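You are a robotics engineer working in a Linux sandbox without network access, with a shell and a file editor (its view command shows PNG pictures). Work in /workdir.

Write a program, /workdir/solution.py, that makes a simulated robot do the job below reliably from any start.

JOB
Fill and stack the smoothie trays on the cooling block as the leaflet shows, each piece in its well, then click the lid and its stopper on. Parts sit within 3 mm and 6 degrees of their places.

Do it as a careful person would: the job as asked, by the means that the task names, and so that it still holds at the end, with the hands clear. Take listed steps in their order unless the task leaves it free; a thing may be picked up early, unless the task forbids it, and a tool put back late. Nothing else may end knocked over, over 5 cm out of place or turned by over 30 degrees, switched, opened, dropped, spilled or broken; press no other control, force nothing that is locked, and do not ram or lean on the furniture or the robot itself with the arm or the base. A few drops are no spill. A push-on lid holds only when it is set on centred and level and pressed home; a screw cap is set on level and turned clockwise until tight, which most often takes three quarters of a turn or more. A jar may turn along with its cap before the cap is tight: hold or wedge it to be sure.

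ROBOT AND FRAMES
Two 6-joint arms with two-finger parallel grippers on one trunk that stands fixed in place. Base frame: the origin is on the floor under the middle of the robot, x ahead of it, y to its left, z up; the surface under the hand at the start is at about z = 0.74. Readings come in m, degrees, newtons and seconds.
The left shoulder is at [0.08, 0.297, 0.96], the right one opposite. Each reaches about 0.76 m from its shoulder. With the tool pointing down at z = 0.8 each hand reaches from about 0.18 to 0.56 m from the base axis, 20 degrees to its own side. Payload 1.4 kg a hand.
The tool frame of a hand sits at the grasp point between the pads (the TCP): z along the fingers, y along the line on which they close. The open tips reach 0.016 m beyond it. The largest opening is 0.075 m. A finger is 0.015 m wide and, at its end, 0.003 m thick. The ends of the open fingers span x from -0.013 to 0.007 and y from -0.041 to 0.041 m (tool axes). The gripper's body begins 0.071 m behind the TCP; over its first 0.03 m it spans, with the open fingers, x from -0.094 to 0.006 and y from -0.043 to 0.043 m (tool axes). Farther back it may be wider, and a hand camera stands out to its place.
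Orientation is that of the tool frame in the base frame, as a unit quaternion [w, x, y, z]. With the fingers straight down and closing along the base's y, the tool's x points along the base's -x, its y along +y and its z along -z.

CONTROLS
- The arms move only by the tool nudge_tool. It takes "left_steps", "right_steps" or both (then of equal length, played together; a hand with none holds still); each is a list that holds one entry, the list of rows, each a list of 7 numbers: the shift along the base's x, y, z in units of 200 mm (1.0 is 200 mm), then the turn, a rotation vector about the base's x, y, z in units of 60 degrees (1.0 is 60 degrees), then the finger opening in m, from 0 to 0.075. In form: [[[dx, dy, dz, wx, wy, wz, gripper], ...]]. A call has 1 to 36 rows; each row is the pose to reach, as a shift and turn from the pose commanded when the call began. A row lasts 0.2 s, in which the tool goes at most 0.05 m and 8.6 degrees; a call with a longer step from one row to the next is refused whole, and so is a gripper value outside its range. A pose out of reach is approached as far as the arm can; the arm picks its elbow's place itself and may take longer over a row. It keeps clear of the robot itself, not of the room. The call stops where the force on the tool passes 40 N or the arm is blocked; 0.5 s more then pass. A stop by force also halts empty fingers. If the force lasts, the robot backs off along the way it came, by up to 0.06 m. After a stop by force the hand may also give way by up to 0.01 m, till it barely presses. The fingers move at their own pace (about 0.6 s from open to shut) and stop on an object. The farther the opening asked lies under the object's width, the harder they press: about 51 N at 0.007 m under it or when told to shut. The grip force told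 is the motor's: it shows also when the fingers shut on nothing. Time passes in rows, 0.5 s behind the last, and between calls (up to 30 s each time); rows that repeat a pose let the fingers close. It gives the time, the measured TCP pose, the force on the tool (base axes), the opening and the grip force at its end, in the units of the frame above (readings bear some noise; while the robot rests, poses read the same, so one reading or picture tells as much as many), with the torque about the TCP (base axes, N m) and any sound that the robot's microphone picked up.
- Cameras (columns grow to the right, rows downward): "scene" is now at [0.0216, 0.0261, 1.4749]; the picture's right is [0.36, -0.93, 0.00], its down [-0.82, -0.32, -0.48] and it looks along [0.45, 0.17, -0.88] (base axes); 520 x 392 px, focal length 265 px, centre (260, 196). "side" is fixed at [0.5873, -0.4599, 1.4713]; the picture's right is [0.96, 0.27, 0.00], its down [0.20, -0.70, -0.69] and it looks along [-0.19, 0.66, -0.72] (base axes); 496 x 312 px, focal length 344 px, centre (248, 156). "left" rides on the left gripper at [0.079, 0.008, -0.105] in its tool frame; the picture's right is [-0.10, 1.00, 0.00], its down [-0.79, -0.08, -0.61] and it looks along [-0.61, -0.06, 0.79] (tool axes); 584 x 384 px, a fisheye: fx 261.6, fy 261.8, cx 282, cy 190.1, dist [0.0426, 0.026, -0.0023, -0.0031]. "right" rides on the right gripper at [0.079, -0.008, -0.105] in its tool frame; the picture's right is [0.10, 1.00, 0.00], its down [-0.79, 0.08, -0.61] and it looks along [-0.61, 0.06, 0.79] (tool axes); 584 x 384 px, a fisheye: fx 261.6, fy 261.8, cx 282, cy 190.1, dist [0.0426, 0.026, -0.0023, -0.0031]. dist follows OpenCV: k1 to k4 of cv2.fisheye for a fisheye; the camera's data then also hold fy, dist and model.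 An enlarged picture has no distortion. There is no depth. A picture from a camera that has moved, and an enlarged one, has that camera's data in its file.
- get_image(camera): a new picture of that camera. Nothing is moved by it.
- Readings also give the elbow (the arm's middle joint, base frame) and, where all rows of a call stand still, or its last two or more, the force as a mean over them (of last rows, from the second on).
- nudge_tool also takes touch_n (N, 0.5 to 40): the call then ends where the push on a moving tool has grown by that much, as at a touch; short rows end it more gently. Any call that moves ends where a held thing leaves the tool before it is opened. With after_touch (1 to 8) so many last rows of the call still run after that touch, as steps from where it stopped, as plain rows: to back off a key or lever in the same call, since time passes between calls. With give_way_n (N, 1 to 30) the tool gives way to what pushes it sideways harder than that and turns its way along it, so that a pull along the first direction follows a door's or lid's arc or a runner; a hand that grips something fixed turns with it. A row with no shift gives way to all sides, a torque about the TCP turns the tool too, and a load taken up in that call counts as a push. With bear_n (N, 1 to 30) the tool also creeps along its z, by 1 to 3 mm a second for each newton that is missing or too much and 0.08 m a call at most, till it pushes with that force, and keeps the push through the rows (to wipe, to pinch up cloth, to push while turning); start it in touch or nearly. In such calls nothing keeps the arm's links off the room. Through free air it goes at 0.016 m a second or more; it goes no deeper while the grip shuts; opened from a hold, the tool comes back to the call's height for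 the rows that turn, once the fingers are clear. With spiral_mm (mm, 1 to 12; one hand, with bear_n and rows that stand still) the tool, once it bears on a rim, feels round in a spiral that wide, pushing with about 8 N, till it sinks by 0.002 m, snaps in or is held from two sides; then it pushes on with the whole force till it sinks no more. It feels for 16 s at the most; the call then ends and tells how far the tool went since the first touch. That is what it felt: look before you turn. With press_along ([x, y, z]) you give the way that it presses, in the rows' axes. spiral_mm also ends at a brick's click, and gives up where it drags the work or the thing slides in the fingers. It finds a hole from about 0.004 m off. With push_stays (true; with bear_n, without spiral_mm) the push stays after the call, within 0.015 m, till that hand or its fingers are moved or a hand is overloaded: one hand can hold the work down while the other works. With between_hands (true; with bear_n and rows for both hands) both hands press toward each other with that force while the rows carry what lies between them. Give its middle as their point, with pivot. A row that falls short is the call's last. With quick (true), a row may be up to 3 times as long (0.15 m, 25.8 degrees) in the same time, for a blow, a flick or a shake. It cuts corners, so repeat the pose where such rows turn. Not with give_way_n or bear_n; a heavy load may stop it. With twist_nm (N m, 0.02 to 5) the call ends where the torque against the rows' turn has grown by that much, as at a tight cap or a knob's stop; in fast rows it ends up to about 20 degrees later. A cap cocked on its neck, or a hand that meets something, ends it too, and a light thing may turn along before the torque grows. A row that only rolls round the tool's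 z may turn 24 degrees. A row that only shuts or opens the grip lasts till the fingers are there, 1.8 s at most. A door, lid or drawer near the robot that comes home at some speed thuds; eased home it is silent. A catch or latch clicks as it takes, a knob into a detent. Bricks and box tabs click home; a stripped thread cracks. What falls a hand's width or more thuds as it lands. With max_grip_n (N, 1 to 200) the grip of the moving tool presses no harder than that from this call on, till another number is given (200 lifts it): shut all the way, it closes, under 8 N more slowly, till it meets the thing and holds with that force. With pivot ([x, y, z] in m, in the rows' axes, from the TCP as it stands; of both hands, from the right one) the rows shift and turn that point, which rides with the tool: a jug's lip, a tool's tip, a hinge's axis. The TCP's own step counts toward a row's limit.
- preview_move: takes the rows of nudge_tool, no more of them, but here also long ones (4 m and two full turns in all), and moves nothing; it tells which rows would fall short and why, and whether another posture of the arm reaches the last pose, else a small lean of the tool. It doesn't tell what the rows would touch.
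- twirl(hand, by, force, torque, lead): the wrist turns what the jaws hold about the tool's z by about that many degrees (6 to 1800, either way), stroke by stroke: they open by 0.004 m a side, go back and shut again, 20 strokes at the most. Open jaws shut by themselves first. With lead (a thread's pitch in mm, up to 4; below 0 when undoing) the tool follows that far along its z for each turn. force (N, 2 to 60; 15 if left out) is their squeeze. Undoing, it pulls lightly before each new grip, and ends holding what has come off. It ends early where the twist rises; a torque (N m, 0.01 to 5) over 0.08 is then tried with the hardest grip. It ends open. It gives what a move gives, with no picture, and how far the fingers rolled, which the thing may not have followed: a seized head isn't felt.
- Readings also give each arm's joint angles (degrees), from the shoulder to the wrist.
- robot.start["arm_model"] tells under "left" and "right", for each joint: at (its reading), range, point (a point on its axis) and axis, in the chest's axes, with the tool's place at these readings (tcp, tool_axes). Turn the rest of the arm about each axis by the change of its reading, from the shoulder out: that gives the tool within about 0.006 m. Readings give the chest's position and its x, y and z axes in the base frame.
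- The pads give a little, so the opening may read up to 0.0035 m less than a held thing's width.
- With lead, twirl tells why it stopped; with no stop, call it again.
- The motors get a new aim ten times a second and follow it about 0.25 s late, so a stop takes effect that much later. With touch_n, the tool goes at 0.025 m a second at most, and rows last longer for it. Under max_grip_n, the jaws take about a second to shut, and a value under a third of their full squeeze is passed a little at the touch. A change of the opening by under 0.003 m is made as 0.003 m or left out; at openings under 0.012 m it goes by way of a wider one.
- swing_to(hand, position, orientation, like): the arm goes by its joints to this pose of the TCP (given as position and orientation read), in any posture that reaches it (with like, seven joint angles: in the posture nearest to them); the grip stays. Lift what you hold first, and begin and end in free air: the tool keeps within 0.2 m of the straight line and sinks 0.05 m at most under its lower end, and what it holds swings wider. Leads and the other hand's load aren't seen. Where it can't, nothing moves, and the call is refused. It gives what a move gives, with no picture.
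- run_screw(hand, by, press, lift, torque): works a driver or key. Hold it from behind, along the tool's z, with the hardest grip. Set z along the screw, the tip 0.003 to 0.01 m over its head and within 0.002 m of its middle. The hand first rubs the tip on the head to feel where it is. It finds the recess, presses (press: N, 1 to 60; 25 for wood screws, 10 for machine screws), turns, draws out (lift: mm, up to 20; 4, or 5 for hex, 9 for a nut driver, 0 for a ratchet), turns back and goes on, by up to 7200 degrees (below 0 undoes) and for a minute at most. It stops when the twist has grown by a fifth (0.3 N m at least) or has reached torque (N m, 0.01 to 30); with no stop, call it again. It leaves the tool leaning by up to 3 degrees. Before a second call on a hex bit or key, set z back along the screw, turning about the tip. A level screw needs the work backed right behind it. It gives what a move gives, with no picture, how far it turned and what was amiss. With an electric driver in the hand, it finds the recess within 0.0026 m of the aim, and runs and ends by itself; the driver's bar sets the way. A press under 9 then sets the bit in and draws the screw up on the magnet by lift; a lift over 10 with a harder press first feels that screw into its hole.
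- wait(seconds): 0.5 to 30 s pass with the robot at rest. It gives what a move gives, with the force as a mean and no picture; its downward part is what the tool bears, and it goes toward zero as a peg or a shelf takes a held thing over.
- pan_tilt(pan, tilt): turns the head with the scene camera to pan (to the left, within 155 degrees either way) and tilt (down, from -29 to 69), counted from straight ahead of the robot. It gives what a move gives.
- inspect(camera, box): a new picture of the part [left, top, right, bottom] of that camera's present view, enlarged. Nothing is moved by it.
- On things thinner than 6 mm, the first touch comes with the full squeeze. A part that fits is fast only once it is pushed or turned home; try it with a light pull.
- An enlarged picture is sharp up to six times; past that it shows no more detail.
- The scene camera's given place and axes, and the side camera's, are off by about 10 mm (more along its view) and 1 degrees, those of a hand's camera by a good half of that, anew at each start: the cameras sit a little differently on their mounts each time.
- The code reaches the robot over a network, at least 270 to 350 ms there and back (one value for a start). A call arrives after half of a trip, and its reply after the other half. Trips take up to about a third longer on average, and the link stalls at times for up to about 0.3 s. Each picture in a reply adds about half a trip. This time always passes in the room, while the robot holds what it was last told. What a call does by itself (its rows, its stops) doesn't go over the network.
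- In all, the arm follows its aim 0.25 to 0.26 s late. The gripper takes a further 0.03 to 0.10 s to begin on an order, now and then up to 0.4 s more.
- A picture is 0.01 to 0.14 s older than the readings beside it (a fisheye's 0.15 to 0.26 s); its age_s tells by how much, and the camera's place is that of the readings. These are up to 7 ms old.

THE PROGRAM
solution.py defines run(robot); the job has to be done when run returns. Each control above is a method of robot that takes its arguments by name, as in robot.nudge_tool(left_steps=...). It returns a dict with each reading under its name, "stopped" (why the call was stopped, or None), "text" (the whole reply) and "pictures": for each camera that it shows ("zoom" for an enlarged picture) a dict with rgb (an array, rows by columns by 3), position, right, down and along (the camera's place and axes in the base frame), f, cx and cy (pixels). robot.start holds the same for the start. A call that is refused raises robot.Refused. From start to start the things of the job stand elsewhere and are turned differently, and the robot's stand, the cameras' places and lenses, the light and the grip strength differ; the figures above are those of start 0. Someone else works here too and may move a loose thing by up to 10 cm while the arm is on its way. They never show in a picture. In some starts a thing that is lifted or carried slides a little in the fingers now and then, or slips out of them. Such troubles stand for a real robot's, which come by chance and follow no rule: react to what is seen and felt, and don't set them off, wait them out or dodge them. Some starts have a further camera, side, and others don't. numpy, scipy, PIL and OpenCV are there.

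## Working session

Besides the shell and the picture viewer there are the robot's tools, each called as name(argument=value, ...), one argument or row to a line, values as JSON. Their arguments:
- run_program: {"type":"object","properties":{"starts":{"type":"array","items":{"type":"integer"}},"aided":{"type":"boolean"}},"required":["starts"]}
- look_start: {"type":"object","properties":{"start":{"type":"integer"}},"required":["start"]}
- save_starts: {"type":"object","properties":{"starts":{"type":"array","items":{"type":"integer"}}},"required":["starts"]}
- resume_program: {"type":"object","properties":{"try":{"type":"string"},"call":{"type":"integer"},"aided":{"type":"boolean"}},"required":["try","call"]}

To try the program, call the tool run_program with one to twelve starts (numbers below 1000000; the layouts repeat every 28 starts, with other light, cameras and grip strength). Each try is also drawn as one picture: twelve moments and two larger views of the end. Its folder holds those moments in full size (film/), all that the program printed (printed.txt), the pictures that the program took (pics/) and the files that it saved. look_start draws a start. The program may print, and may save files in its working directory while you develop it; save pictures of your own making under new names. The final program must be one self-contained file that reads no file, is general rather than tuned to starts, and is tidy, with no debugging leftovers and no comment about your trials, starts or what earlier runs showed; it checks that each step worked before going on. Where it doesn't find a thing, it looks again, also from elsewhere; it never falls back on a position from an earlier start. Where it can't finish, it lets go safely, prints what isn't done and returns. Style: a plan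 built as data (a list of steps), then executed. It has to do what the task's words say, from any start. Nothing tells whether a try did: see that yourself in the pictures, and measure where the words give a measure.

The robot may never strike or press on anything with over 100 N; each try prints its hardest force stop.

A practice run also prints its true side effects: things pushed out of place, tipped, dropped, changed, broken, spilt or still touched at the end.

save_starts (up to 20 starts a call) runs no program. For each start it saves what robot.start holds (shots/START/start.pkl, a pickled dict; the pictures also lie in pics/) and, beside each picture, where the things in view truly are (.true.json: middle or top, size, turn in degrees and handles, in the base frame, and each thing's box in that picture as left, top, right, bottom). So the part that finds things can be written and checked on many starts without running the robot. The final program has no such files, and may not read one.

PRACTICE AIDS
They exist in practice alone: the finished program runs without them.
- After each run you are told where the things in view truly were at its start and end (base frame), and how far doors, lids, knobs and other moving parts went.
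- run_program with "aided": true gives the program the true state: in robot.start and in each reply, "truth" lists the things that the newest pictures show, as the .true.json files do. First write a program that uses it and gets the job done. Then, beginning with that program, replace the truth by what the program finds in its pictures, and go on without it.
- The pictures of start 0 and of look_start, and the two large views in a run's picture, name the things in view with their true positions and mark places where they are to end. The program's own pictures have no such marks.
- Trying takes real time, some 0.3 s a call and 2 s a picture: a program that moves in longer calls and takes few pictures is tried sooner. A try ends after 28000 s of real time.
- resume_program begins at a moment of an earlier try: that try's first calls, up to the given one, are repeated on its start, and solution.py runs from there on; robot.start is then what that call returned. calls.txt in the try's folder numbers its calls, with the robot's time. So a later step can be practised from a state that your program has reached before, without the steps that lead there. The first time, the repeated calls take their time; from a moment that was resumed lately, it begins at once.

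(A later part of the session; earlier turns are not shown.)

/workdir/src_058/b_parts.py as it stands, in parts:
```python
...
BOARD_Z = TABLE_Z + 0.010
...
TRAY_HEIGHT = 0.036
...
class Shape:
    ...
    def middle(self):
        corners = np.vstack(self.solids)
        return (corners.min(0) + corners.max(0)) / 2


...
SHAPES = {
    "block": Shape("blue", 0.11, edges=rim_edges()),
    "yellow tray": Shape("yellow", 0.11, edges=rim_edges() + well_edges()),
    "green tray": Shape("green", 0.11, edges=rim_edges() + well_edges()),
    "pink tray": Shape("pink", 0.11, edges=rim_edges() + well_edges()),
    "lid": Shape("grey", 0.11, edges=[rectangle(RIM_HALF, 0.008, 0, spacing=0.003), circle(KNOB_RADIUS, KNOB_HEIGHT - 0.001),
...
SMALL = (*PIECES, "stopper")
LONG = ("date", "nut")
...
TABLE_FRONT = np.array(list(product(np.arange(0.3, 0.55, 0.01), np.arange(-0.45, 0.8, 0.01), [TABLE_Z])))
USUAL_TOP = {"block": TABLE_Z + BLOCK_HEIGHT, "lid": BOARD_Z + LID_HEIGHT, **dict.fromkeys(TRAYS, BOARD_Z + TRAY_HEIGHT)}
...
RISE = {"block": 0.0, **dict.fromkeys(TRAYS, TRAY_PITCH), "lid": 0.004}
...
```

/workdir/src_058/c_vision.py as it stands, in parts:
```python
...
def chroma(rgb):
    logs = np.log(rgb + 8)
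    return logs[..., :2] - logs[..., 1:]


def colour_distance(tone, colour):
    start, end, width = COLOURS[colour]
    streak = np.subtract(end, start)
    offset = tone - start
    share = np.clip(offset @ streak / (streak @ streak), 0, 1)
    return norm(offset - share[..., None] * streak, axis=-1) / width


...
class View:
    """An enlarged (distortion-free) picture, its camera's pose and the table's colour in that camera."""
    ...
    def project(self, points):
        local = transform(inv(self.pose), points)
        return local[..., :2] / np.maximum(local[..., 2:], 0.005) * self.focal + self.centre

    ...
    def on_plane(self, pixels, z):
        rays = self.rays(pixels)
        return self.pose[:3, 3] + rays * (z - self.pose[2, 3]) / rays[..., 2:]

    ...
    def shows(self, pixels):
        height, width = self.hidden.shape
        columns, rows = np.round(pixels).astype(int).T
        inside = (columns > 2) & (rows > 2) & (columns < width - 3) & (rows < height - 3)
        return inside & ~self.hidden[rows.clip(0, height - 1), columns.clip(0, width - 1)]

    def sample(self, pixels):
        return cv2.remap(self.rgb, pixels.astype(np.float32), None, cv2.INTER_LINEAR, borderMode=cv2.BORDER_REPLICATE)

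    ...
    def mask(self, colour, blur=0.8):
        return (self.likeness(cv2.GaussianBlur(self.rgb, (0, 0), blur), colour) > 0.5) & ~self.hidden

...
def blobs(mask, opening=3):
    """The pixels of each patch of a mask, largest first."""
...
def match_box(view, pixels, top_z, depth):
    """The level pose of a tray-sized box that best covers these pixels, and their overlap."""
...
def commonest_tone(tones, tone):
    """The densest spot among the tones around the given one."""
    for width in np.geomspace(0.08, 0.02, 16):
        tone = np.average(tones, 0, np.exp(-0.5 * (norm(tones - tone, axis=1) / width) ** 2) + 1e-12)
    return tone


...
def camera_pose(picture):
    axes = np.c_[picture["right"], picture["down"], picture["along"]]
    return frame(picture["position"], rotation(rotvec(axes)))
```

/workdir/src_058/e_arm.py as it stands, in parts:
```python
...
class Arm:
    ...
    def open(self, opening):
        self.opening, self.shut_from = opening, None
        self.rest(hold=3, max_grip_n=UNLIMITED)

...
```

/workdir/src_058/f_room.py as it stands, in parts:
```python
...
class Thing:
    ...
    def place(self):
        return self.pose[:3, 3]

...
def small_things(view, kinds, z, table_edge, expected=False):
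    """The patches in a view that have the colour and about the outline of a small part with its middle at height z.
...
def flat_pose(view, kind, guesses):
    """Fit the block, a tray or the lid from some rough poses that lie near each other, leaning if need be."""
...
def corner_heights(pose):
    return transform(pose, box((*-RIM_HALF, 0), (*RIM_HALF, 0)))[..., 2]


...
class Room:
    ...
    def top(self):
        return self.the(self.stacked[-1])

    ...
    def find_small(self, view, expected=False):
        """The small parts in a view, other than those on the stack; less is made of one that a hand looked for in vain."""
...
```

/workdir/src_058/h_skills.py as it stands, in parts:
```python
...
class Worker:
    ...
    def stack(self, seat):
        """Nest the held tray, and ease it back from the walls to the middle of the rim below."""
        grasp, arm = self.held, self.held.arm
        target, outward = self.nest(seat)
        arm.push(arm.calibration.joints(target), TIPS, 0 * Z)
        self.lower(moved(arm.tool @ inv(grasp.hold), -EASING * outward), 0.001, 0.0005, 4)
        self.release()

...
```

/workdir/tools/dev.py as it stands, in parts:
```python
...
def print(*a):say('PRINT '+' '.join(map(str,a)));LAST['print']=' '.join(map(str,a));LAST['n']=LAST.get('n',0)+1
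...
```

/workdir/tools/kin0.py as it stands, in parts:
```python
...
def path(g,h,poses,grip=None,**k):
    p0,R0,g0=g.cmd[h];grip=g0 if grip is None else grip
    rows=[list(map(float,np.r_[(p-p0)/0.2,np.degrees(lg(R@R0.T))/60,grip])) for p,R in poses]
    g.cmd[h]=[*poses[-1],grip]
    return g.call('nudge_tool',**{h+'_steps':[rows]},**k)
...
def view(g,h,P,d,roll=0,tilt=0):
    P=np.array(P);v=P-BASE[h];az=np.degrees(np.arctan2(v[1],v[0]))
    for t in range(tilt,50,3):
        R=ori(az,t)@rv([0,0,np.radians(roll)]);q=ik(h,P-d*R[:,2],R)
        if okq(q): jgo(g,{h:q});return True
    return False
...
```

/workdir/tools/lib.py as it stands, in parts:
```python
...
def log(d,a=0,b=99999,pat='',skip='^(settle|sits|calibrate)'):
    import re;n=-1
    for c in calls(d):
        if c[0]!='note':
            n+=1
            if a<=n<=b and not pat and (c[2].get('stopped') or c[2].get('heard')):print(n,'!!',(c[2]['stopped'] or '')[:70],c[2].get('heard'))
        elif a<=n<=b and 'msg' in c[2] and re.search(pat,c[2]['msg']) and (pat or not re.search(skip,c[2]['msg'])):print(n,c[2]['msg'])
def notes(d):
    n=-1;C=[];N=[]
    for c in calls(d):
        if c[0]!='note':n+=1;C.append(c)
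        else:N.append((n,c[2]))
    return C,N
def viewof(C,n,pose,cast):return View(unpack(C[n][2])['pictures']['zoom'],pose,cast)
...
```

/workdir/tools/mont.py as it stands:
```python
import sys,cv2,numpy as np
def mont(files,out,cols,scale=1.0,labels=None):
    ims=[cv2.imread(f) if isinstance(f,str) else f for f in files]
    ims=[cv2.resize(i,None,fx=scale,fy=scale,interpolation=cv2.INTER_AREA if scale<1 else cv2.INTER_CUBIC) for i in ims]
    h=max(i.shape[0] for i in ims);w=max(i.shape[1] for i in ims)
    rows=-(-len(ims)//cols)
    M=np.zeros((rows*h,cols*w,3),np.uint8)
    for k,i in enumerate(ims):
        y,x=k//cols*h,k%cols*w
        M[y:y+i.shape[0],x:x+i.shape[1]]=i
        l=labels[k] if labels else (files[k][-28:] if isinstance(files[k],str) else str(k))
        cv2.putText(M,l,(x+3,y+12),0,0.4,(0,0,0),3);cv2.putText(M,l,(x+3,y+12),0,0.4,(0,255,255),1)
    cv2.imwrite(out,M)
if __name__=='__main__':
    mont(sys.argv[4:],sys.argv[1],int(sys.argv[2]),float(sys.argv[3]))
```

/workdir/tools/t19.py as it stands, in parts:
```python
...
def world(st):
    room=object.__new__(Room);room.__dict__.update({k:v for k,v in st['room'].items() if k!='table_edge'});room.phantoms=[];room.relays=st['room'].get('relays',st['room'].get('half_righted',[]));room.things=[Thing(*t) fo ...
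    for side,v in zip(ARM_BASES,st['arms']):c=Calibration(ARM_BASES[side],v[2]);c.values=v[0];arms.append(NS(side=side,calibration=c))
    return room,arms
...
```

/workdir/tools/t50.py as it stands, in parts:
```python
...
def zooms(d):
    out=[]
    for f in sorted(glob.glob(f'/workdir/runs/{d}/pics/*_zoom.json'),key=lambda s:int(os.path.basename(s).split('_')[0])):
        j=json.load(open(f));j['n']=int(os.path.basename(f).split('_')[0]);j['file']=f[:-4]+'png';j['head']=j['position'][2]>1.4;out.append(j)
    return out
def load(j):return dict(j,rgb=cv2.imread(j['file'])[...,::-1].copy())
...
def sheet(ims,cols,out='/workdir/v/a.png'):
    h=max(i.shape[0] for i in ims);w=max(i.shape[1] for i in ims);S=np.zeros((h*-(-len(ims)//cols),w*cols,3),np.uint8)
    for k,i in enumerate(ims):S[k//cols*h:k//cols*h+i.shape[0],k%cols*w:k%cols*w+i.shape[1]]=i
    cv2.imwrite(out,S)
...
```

View /workdir/v/a.png

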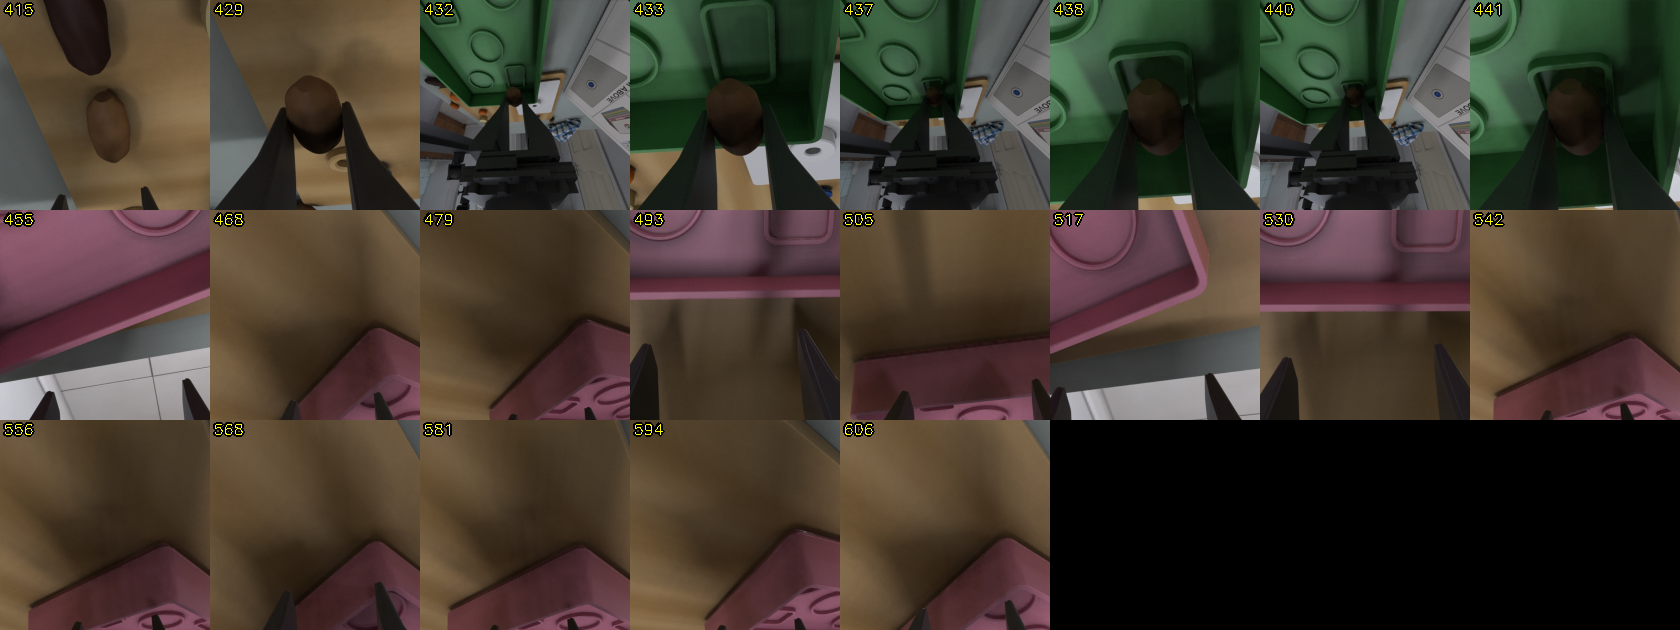

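View /workdir/v/b.png

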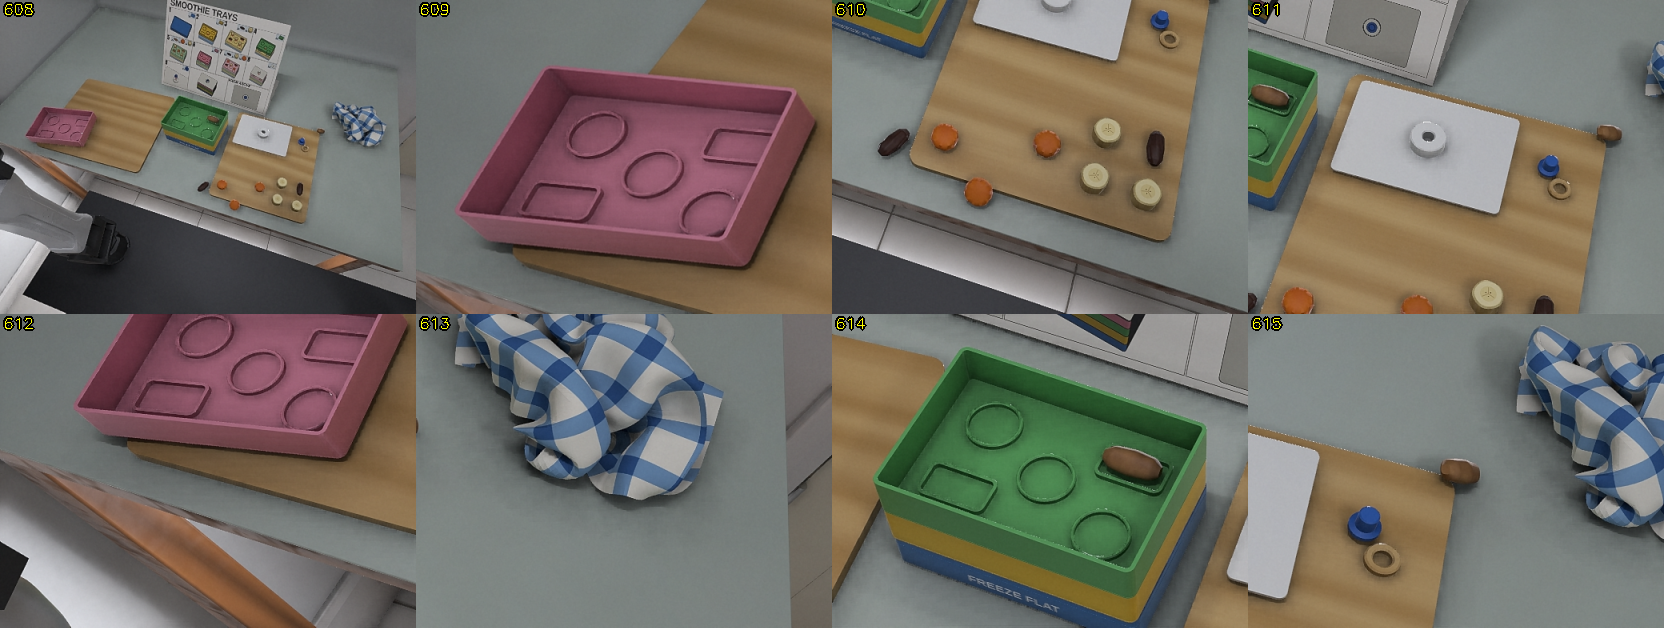

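```bash
cd /workdir; sed -n 1,110p src/c_vision.py; tools/r <<'E'
from t50 import *
Zs={j['n']:j for j in zooms('059_start2801')}
j=Zs[608];v=View(load(j),camera_pose(j),np.array([-.055,.04]))
px=v.project(TABLE_FRONT);cast=commonest_tone(chroma(v.sample(px[None])[0][v.shows(px)]),v.cast);print(cast)
ims=[]
for n in (597,598,599,600,608,609,611,612,615):
    j=Zs[n];v=View(load(j),camera_pose(j),cast)
    F=small_things(v,SMALL,BOARD_Z+.008,.25);print(n,[(t.kind,t.place.round(3).tolist(),round(float(t.support),2)) for t in F if t.kind in LONG])
    if n in(608,612,611):
        tone=chroma(cv2.GaussianBlur(v.rgb,(0,0),2))-cast;rival=np.min([colour_distance(tone,c) for c in('grey','wood')],0).clip(0,1.7)
        im=cv2.imread(j['file']);im[colour_distance(tone,'nut')<rival]=(0,255,0);im[colour_distance(tone,'date')<rival]=(255,0,0);ims.append(im)
sheet(ims,3)
E
```

```text
# ---------------------------------------------------------------- seeing

Fit = namedtuple("Fit", "pose support covariance")


def chroma(rgb):
    logs = np.log(rgb + 8)
    return logs[..., :2] - logs[..., 1:]


def colour_distance(tone, colour):
    start, end, width = COLOURS[colour]
    streak = np.subtract(end, start)
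    offset = tone - start
    share = np.clip(offset @ streak / (streak @ streak), 0, 1)
    return norm(offset - share[..., None] * streak, axis=-1) / width


def closeness(distance, tolerance=1.3):
    return 1 / (1 + (distance / tolerance) ** 4)


class View:
    """An enlarged (distortion-free) picture, its camera's pose and the table's colour in that camera."""

    def __init__(self, picture, pose, cast):
        self.rgb = cv2.GaussianBlur(picture["rgb"].astype(np.float32), (0, 0), 0.7)
        self.focal = picture["f"]
        self.centre = np.array([picture["cx"], picture["cy"]]) - 0.5
        self.pose = pose
        self.cast = cast
        self.hidden = np.zeros(self.rgb.shape[:2], bool)

    def project(self, points):
        local = transform(inv(self.pose), points)
        return local[..., :2] / np.maximum(local[..., 2:], 0.005) * self.focal + self.centre

    def rays(self, pixels):
        flat = (np.asarray(pixels, float) - self.centre) / self.focal
        return np.concatenate([flat, np.ones_like(flat[..., :1])], -1) @ self.pose[:3, :3].T

    def on_plane(self, pixels, z):
        rays = self.rays(pixels)
        return self.pose[:3, 3] + rays * (z - self.pose[2, 3]) / rays[..., 2:]

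    def scale(self, point):
        """Pixels per metre at a point."""
        return self.focal / max(transform(inv(self.pose), point)[2], 0.03)

    def shows(self, pixels):
        height, width = self.hidden.shape
        columns, rows = np.round(pixels).astype(int).T
        inside = (columns > 2) & (rows > 2) & (columns < width - 3) & (rows < height - 3)
        return inside & ~self.hidden[rows.clip(0, height - 1), columns.clip(0, width - 1)]

    def sample(self, pixels):
        return cv2.remap(self.rgb, pixels.astype(np.float32), None, cv2.INTER_LINEAR, borderMode=cv2.BORDER_REPLICATE)

    def likeness(self, rgb, colour):
        return closeness(colour_distance(chroma(rgb) - self.cast, colour))

    def unlikeness(self, rgb, colour):
        """The distance from a colour, counting less in deep shadow."""
        if colour == "dark":
            return np.zeros(rgb.shape[:-1])
        return colour_distance(chroma(rgb) - self.cast, colour) / np.hypot(1, 45 / (rgb.mean(-1) + 8))

    def mask(self, colour, blur=0.8):
        return (self.likeness(cv2.GaussianBlur(self.rgb, (0, 0), blur), colour) > 0.5) & ~self.hidden

    def cover(self, solids, pose=np.eye(4)):
        """The pixels that convex solids at this pose take up."""
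        covered = np.zeros(self.hidden.shape, np.uint8)
        for solid in solids:
            pixels = np.round(self.project(transform(pose, solid)).clip(-3e4, 3e4)).astype(np.int32)
            cv2.fillConvexPoly(covered, cv2.convexHull(pixels), 1)
        return covered > 0


def outline_samples(view, solids, pose, spacing):
    """Points along the joint outline of convex solids, with their outward normals in the picture."""
    hulls = []
    for solid in solids:
        corners = transform(pose, solid)
        pixels = view.project(corners)
        order = cv2.convexHull(pixels.astype(np.float32), returnPoints=False)[:, 0]
        sides = np.roll(pixels[order], -1, 0) - pixels[order]
        hulls.append((corners[order], pixels[order], unit(sides[:, ::-1] * [1, -1]), norm(sides, axis=1)))
    points, normals = [], []
    for hull in hulls:
        corners, _, outward, lengths = hull
        ends = np.cumsum(lengths)
        marks = np.arange(0, ends[-1], max(spacing * view.scale(pose[:3, 3]), 1.5))
        side = np.searchsorted(ends, marks, "right")
        share = ((ends[side] - marks) / lengths[side])[:, None]
        spots = corners[side] * share + np.roll(corners, -1, 0)[side] * (1 - share)
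        free = np.ones(len(spots), bool)
        for other in hulls:
            if other is not hull:
                free &= ((view.project(spots)[:, None] - other[1]) * other[2]).sum(-1).max(1) > 1
        points.append(spots[free])
        normals.append(outward[side][free])
    return np.vstack(points), np.vstack(normals)


def edge_samples(view, edges, pose):
    """Points along level edges that no wall hides, with their outward normals in the picture."""
    local, outward = (np.vstack(part) for part in zip(*edges))
    eye = inv(pose)[:3] @ view.pose[:, 3]
[-0.05  0.02]
597 [('nut', [0.389, 0.619, 0.758], 0.6), ('nut', [0.34, 0.604, 0.758], 0.53), ('nut', [0.289, 0.691, 0.758], 0.61)]
598 [('date', [0.305, 0.191, 0.758], 0.88), ('date', [0.387, -0.087, 0.758], 0.74), ('nut', [0.317, 0.134, 0.758], 0.39)]
599 [('nut', [0.559, 0.25, 0.758], 0.73), ('nut', [0.622, -0.119, 0.758], 0.47)]
600 [('nut', [0.39, 0.62, 0.758], 0.6), ('nut', [0.34, 0.605, 0.758], 0.51), ('nut', [0.286, 0.707, 0.758], 0.68), ('nut', [0.296, 0.654, 0.758], 0.53)]
608 [('date', [0.837, 0.267, 0.758], 0.38), ('date', [0.808, 0.153, 0.758], 0.49), ('date', [0.305, 0.191, 0.758], 0.65), ('date', [0.387, -0.087, 0.758], 0.41), ('nut', [0.559, 0.248, 0.758], 0.31), ('nut', [0.621, -0.118, 0.758], 0.31), ('nut', [0.287, 0.705, 0.758], 0.58), ('nut', [0.312, 0.622, 0.758], 0.33), ('nut', [0.388, -0.087, 0.758], 0.48)]
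609 [('nut', [0.389, 0.62, 0.758], 0.62), ('nut', [0.34, 0.603, 0.758], 0.54), ('nut', [0.288, 0.697, 0.758], 0.64), ('nut', [0.296, 0.652, 0.758], 0.48)]
611 [('nut', [0.559, 0.25, 0.758], 0.73), ('nut', [0.622, -0.119, 0.758], 0.46)]
612 [('nut', [0.34, 0.604, 0.758], 0.45), ('nut', [0.287, 0.705, 0.758], 0.65), ('nut', [0.294, 0.661, 0.758], 0.56)]
615 [('nut', [0.623, -0.119, 0.758], 0.49)]
```

View /workdir/v/a.png

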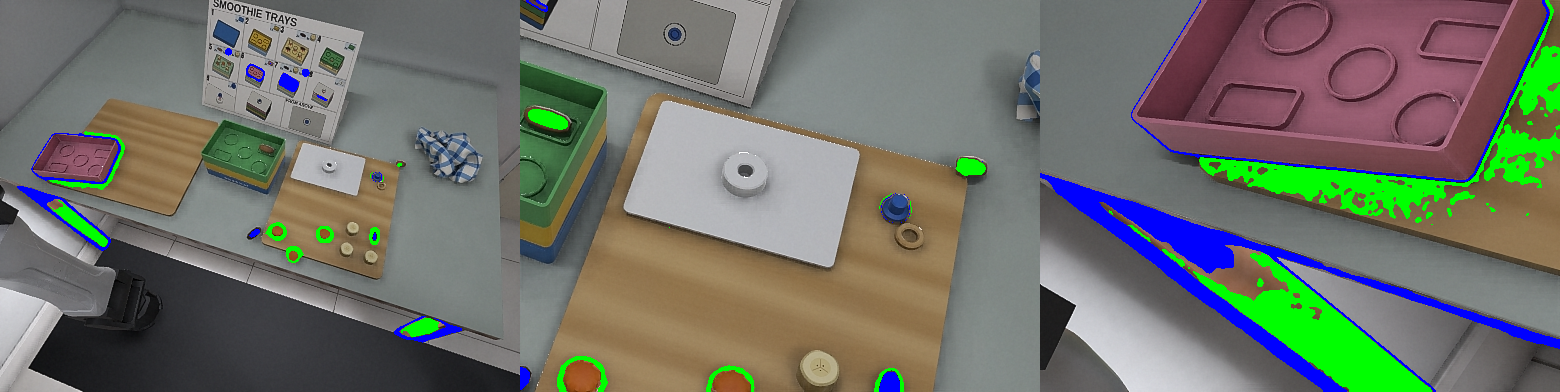

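```bash
cd /workdir; cat tools/lib.py | sed -n 1,5p; sed -n 56,70p tools/lib.py; cat > tools/t51.py <<'E'
from t50 import *
import pickle
from multiprocessing import Pool
def feats(view,thing,expected=False):
    """share of the patch's boundary with a strong gradient, for several thresholds"""
    height,width=view.hidden.shape;z=thing.middle[2]
    pixels=np.stack(np.meshgrid(np.arange(width),np.arange(height)),-1);points=view.on_plane(pixels,z)
    scale=view.scale(points[height//2,width//2]);rgb=cv2.GaussianBlur(view.rgb,(0,0),min(.0013*scale,2.5))
    tone=chroma(rgb)-view.cast;rival=np.min([colour_distance(tone,c) for c in('grey','wood')],0).clip(0,1.7)
    shape=SHAPES[thing.kind];like=colour_distance(tone,shape.colour)<rival
    logs=np.log(rgb+8);k=np.ones((int(.005*scale)|1,)*2,np.uint8) if .005*scale>3 else np.ones((3,3),np.uint8)
    contrast=cv2.morphologyEx(logs,cv2.MORPH_GRADIENT,k).max(-1)
    rim=like&~ndimage.binary_erosion(like)&(norm(points-thing.middle,axis=-1)<1.2*shape.radius+.003)
    return np.percentile(contrast[rim],[15,25,35,50]) if rim.any() else np.zeros(4),scale
def one(d):
    C,N=notes(d);out=[];S=[(n,k) for n,k in N if k.get('who')=='survey'][2::5]
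    for n,k in S:
        room,arms=world(k['state']);cast=k['state']['cast'];m=n
        if k['state']['held']:continue
        while C[m][0]=='inspect' and C[m][1]['camera']=='scene':
            v=viewof(C,m,room.eye,cast);T=C[m][2].get('truth') or []
            for t in room.find_small(v):
                if t.support<.3:continue
                ds=[norm(np.subtract(p['centre'],t.middle)[:2]) for p in T if t.kind in p['name'] and 'centre' in p and ('holder' not in p['name'])]
                f,sc=feats(v,t);out.append((d,m,t.kind,min(ds,default=1)<.02,t.support,sc,*f,*t.place[:2]))
            m-=1
    return out
if __name__=='__main__':
    D=[os.path.basename(d) for d in sorted(glob.glob('/workdir/runs/05[78]_*'))]
    with Pool(os.cpu_count()) as p:R=sum(p.map(one,D),[])
    pickle.dump(R,open('/tmp/R.pkl','wb'));print(len(R),os.cpu_count())
E
time tools/r tools/t51.py; tools/r <<'E'
from t51 import *
R=pickle.load(open('/tmp/R.pkl','rb'))
for kind in SMALL:
  for real in(True,False):
    for lo,hi in((0,600),(600,9999)):
        A=np.array([r[4:] for r in R if r[2]==kind and r[3]==real and lo<r[5]<hi and r[4]>.35])
        if len(A):print(kind,real,lo,len(A),'sup',np.percentile(A[:,0],[0,5,50,100]).round(2),'p25',np.percentile(A[:,3],[0,2,10,50,90,100]).round(2))
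Zs={j['n']:j for j in zooms('059_start2801')}
for n in (597,599,600,608,611,612,615):
    j=Zs[n];v=View(load(j),camera_pose(j),np.array([-.05,.02]))
    print(n,[(t.place[:2].round(2).tolist(),round(float(t.support),2),feats(v,t)[0].round(2).tolist()) for t in small_things(v,['nut'],BOARD_Z+.008,.25)])
E
```

```text
import glob,pickle,sys,time,json
for _f in sorted(glob.glob('/workdir/src/[a-z]_*.py')): exec(compile(open(_f).read(),_f,'exec'))
from mont import mont
np.set_printoptions(precision=2,suppress=True,linewidth=190)
CAST=np.array([-.055,.04])
def calls(d):
    f=open((d if d[0]=='/' else '/workdir/runs/'+d)+'/calls.pkl','rb');L=[]
    while 1:
        try:L.append(pickle.load(f))
        except Exception:return L
def unpack(r):
    r=dict(r);r['pictures']={k:{**p,'rgb':cv2.imdecode(p['rgb'],1)} for k,p in r.get('pictures',{}).items()};return r
class Replay:
    def __init__(s,L):s.L=[c for c in L if c[0]!='note'];s.start=unpack(s.L[0][2]);s.i=0
    def __getattr__(s,n):
        def f(**k):
            s.i+=1
            while s.L[s.i][0]!=n or s.L[s.i][1].get('camera')!=k.get('camera'):s.i+=1
            return unpack(s.L[s.i][2])
        return f
3874 2
banana True 0 407 sup [0.39 0.5  0.61 0.9 ] p25 [0.11 0.22 0.26 0.35 0.44 0.51]
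banana True 600 630 sup [0.51 0.61 0.69 0.94] p25 [0.16 0.24 0.32 0.46 0.57 0.65]
banana False 0 17 sup [0.36 0.62 0.71 0.78] p25 [0.23 0.24 0.35 0.47 0.52 0.53]
banana False 600 28 sup [0.7  0.7  0.72 0.78] p25 [0.26 0.26 0.43 0.46 0.51 0.72]
apricot True 0 231 sup [0.57 0.63 0.72 0.82] p25 [0.45 0.46 0.52 0.58 0.64 0.7 ]
apricot True 600 257 sup [0.78 0.81 0.87 0.96] p25 [0.56 0.57 0.62 0.72 0.79 0.86]
apricot False 0 104 sup [0.53 0.56 0.73 0.83] p25 [0.43 0.44 0.48 0.55 0.62 0.78]
apricot False 600 132 sup [0.71 0.77 0.89 0.94] p25 [0.53 0.54 0.58 0.68 0.84 1.13]
date True 0 60 sup [0.35 0.35 0.41 0.69] p25 [0.23 0.31 0.33 0.4  0.58 0.67]
date True 600 238 sup [0.59 0.63 0.72 0.93] p25 [0.37 0.39 0.44 0.52 0.73 0.81]
date False 0 110 sup [0.35 0.35 0.41 0.58] p25 [0.09 0.27 0.3  0.38 0.52 0.82]
date False 600 226 sup [0.39 0.62 0.74 0.88] p25 [0.04 0.15 0.42 0.53 0.7  0.9 ]
nut True 0 121 sup [0.42 0.48 0.75 0.93] p25 [0.14 0.15 0.19 0.23 0.33 0.54]
nut True 600 221 sup [0.43 0.63 0.92 0.97] p25 [0.14 0.18 0.22 0.28 0.42 0.7 ]
nut False 0 127 sup [0.35 0.36 0.42 0.77] p25 [0.03 0.05 0.06 0.09 0.53 0.73]
nut False 600 109 sup [0.35 0.36 0.43 0.92] p25 [0.03 0.04 0.04 0.07 0.25 0.44]
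stopper False 0 300 sup [0.35 0.36 0.41 0.81] p25 [0.3  0.33 0.36 0.58 0.79 0.85]
stopper False 600 228 sup [0.77 0.8  0.85 0.94] p25 [0.6  0.67 0.69 0.8  0.97 1.04]
597 [([0.39, 0.62], 0.6, [0.05, 0.06, 0.08, 0.13]), ([0.34, 0.6], 0.49, [0.05, 0.06, 0.07, 0.08]), ([0.29, 0.71], 0.72, [0.04, 0.07, 0.19, 0.32]), ([0.29, 0.67], 0.5, [0.02, 0.03, 0.04, 0.06])]
599 [([0.56, 0.25], 0.72, [0.36, 0.41, 0.46, 0.51]), ([0.62, -0.12], 0.46, [0.38, 0.4, 0.5, 0.64])]
600 [([0.39, 0.62], 0.6, [0.04, 0.05, 0.06, 0.08]), ([0.34, 0.61], 0.48, [0.06, 0.07, 0.08, 0.09]), ([0.29, 0.71], 0.68, [0.04, 0.12, 0.21, 0.32]), ([0.3, 0.65], 0.51, [0.02, 0.03, 0.04, 0.06])]
608 [([0.56, 0.25], 0.31, [0.15, 0.19, 0.23, 0.25]), ([0.62, -0.12], 0.3, [0.34, 0.4, 0.45, 0.49]), ([0.29, 0.71], 0.58, [0.08, 0.09, 0.12, 0.15]), ([0.31, 0.62], 0.31, [0.11, 0.14, 0.15, 0.2]), ([0.39, -0.09], 0.47, [0.63, 0.7, 0.74, 0.8])]
611 [([0.56, 0.25], 0.72, [0.37, 0.41, 0.46, 0.5]), ([0.62, -0.12], 0.46, [0.38, 0.4, 0.48, 0.64])]
612 [([0.34, 0.6], 0.43, [0.06, 0.07, 0.07, 0.08]), ([0.29, 0.71], 0.67, [0.03, 0.05, 0.1, 0.28]), ([0.3, 0.66], 0.55, [0.03, 0.03, 0.04, 0.05])]
615 [([0.62, -0.12], 0.49, [0.52, 0.54, 0.66, 0.81])]
real	3m36.236s
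user	5m10.257s
sys	1m7.669s
```

```bash
cd /workdir; cmp solution.py solution_059.py; tools/r <<'E'
from t51 import *
R=pickle.load(open('/tmp/R.pkl','rb'))
for kind in ('banana','nut'):
    for lo,hi in((0,600),(600,9999)):
        A=np.array([r[4:] for r in R if r[2]==kind and r[3] and lo<r[5]<hi and r[4]>.35])
        print(kind,'real',lo,len(A),'p15',np.percentile(A[:,2],[0,1,3,10,50]).round(2))
A=np.array([r[4:] for r in R if r[2]=='nut' and not r[3] and r[4]>.35])
for lo,hi in((0,600),(600,9999)):
    B=A[(A[:,1]>lo)&(A[:,1]<hi)&(A[:,0]<.7)];print('false',lo,len(B),np.percentile(B[:,2],[10,50,75,90]).round(2),'kept',[(B[:,0]*np.minimum(B[:,2]/t,1)>.35).sum() for t in(.08,.1,.12,.15)])
E
```

```text
banana real 0 407 p15 [0.06 0.15 0.18 0.22 0.3 ]
banana real 600 630 p15 [0.11 0.2  0.23 0.28 0.43]
nut real 0 121 p15 [0.11 0.12 0.12 0.15 0.2 ]
nut real 600 221 p15 [0.13 0.13 0.16 0.18 0.25]
false 0 125 [0.05 0.07 0.09 0.41] kept [np.int64(81), np.int64(45), np.int64(28), np.int64(23)]
false 600 100 [0.04 0.05 0.06 0.08] kept [np.int64(24), np.int64(14), np.int64(7), np.int64(3)]
```

```bash
cd /workdir; cat > /tmp/a.py <<'E'
from t50 import *
from multiprocessing import Pool
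def one(d):
    C,N=notes(d);out={}
    for n,k in N:
        if k.get('who')=='survey':
            st=k['state'];stacked=st['room']['stacked'];top=[t for t in st['things'] if t[0]==stacked[-1]]
            if top and top[0][2]:
                h=corner_heights(top[0][1])-USUAL_TOP['block']-sum(RISE[p] for p in stacked);out.setdefault(stacked[-1][0],[]).append((h.max()*1e3,h.mean()*1e3))
    return d[4:]+' '+' '.join(f'{k} {np.min(np.array(v)[:,0]):.1f}..{np.max(np.array(v)[:,0]):.1f}({np.max(np.array(v)[:,1]):.1f})' for k,v in out.items())
D=[os.path.basename(d) for d in sorted(glob.glob('/workdir/runs/05[678]_*'))]
for d in D:print(one(d))
Zs={j['n']:j for j in zooms('059_start14009')}
for n in (887,915,938,965,1011,1089,1159):
    j=Zs[n];v=View(load(j),camera_pose(j),CAST);g=[match_box(v,p,.863,TRAY_HEIGHT)[0] for p in blobs(v.mask('pink'))[:1]]
    f=flat_pose(v,'pink tray',g);print(n,round(f.support,2),((corner_heights(f.pose)-.863)*1e3)[::2])
E
tools/r < /tmp/a.py
```

```text
start439 b 0.0..0.3(-0.3) y 0.2..0.2(-0.1) g -0.0..-0.0(-0.3) p -0.2..-0.1(-0.2) l 0.6..0.6(-0.0)
start461 b 0.4..0.4(0.2) y 0.7..0.8(0.5) g 0.5..0.9(0.6) p 0.5..0.7(0.3)
start464 b 0.3..0.4(0.2) y 0.1..0.1(-0.1) g 0.1..0.1(-0.1) p 0.0..0.1(-0.0) l 0.6..0.6(-0.0)
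start465 b 0.1..0.1(-0.1) y -0.2..-0.2(-0.3) g -0.0..-0.0(-0.2) p -0.3..-0.3(-0.4) l 0.8..0.8(-0.0)
start466 b 0.4..0.4(0.2) y 0.0..0.0(0.0) g -0.1..-0.1(-0.3) p -0.4..-0.4(-0.6) l 0.2..0.2(-0.0)
start467 b -0.2..-0.1(-0.2) y 0.2..0.2(0.1) g 0.1..0.1(0.0) p -0.1..-0.0(-0.2) l 0.4..0.4(-0.0)
start469 b 0.5..0.6(-0.0) y 0.4..0.4(0.2) g 0.2..0.2(-0.1) p 0.9..1.1(0.7) l 0.4..0.4(-0.0)
start470 b 0.9..0.9(0.5) y -0.1..-0.1(-0.3) g -0.1..-0.1(-0.3) p -0.4..-0.3(-0.5) l 0.5..0.5(-0.0)
start471 b 0.0..0.1(-0.0) y 0.3..1.1(0.7) g 0.4..0.4(0.2) p 0.2..0.2(0.1) l 0.6..0.7(-0.0)
start472 b 0.1..0.2(-0.0) y 0.3..0.3(-0.0) g 0.5..0.6(0.2) p 0.3..0.3(0.0) l 1.0..1.0(-0.0)
start473 b 0.2..0.2(-0.1) y 0.4..0.6(0.4) g 0.1..0.2(0.0) p 0.5..0.7(0.5) l 0.4..0.5(-0.0)
start474 b -0.1..0.2(-0.1) y 0.6..0.9(0.5) g -0.2..0.1(-0.1) p 0.6..0.7(0.5) l 0.3..0.3(-0.0)
start475 b 0.2..0.2(0.1) y -0.2..0.0(-0.1) g -0.2..0.2(0.1) p -0.2..0.0(-0.2) l 0.2..0.3(-0.0)
start476 b -0.2..-0.2(-0.3) y 0.1..0.3(0.1) g -0.3..-0.1(-0.2) p -0.4..0.0(-0.1) l 0.4..0.5(-0.0)
start477 b 0.2..0.2(0.0) y 0.3..0.4(0.3) g 0.1..0.3(0.2) p 0.7..0.9(0.8) l 0.3..0.4(-0.0)
start478 b 0.2..0.3(0.1) y 0.4..0.6(0.5) g 0.6..0.9(0.7) p -0.0..0.3(0.2) l 0.6..0.7(-0.0)
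start479 b 1.2..1.2(0.8) y 0.1..0.2(0.1) g 0.1..0.4(0.3) p 0.0..0.2(0.2) l 0.5..0.5(-0.0)
start480 b 0.1..0.2(0.1) y 0.3..0.6(0.5) g -0.0..0.5(0.3) p -0.1..0.6(0.5) l 0.4..0.4(-0.0)
start481 b -0.1..-0.1(-0.2) y 1.0..1.2(1.1) g 0.1..0.4(0.1) p 0.3..1.1(0.8) l 0.4..0.4(0.0)
start482 b 1.1..1.4(0.8) y 0.4..0.6(0.1) g 0.5..0.9(0.4)
start483 b 0.4..0.4(0.2) y 0.3..0.5(0.4) g 0.4..0.6(0.4) p 0.7..0.9(0.7) l 0.4..0.4(-0.0)
start484 b 1.2..1.3(1.0) y 0.5..0.7(0.4) g 0.1..0.8(0.4) p 0.4..0.6(0.3) l 0.5..0.5(-0.0)
start482 b 1.0..1.1(0.6) y 0.3..0.4(0.2) g 0.4..0.6(0.3) p -0.0..0.7(0.5) l 0.5..0.5(-0.0)
start541 b 0.3..0.3(0.3) y 0.3..0.6(0.5) g -0.2..0.7(0.5) p -0.0..0.2(0.0) l 0.2..0.2(-0.0)
start542 b 0.3..0.4(0.0) y 0.7..0.9(0.5) g 0.1..0.8(0.4) p 0.1..0.6(0.3) l 0.6..0.6(-0.0)
start543 b 0.2..0.3(0.2) y -0.0..0.3(0.1) g 0.7..0.9(0.7) p 0.1..0.2(0.1) l 0.6..0.6(-0.0)
start544 b -0.2..-0.1(-0.2) y -0.3..0.1(-0.1) g -0.1..0.2(0.2) p -0.2..0.0(-0.1) l 0.6..0.6(-0.0)
start545 b 0.8..1.3(0.9) y 0.8..1.6(1.2) g 1.1..1.5(1.0) p 0.3..0.6(0.3) l 0.5..0.6(-0.0)
start546 b -0.2..-0.2(-0.4) y 0.3..0.7(0.6) g -0.2..0.4(0.2) p 0.4..0.6(0.4) l 0.5..0.5(-0.0)
start547 b 1.0..1.0(0.7) y -0.2..-0.1(-0.3) g 0.0..0.3(0.0) p -0.4..0.1(-0.2) l 0.5..0.6(-0.0)
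start548 b 0.4..0.5(0.1) y 0.3..0.5(0.2) g -0.4..-0.2(-0.3) p -0.2..0.2(-0.0) l 0.7..0.7(-0.0)
start549 b 0.5..0.6(0.3) y -0.3..-0.1(-0.2) g -0.1..0.1(-0.1) p -0.2..-0.0(-0.2) l 0.6..0.6(-0.0)
start550 b 1.0..1.0(0.8) y -0.2..-0.1(-0.2) g -0.4..-0.1(-0.4) p -0.3..-0.2(-0.5) l 0.3..0.3(-0.0)
start551 b -0.4..-0.2(-0.3) y -0.4..-0.1(-0.2) g -0.3..0.0(-0.1) p -0.1..0.1(-0.1) l 0.8..0.8(-0.0)
887 0.81 [-10.38  -7.8   -8.21  -5.63]
915 0.81 [-10.34  -7.75  -8.19  -5.6 ]
938 0.83 [-1.92 -3.42 -4.55 -6.05]
965 0.79 [-2.14 -3.64 -4.6  -6.1 ]
1011 0.77 [-2.14 -3.63 -4.6  -6.09]
1089 0.74 [-1.63 -3.09 -4.13 -5.59]
1159 0.74 [-2.19 -3.72 -4.56 -6.09]
```

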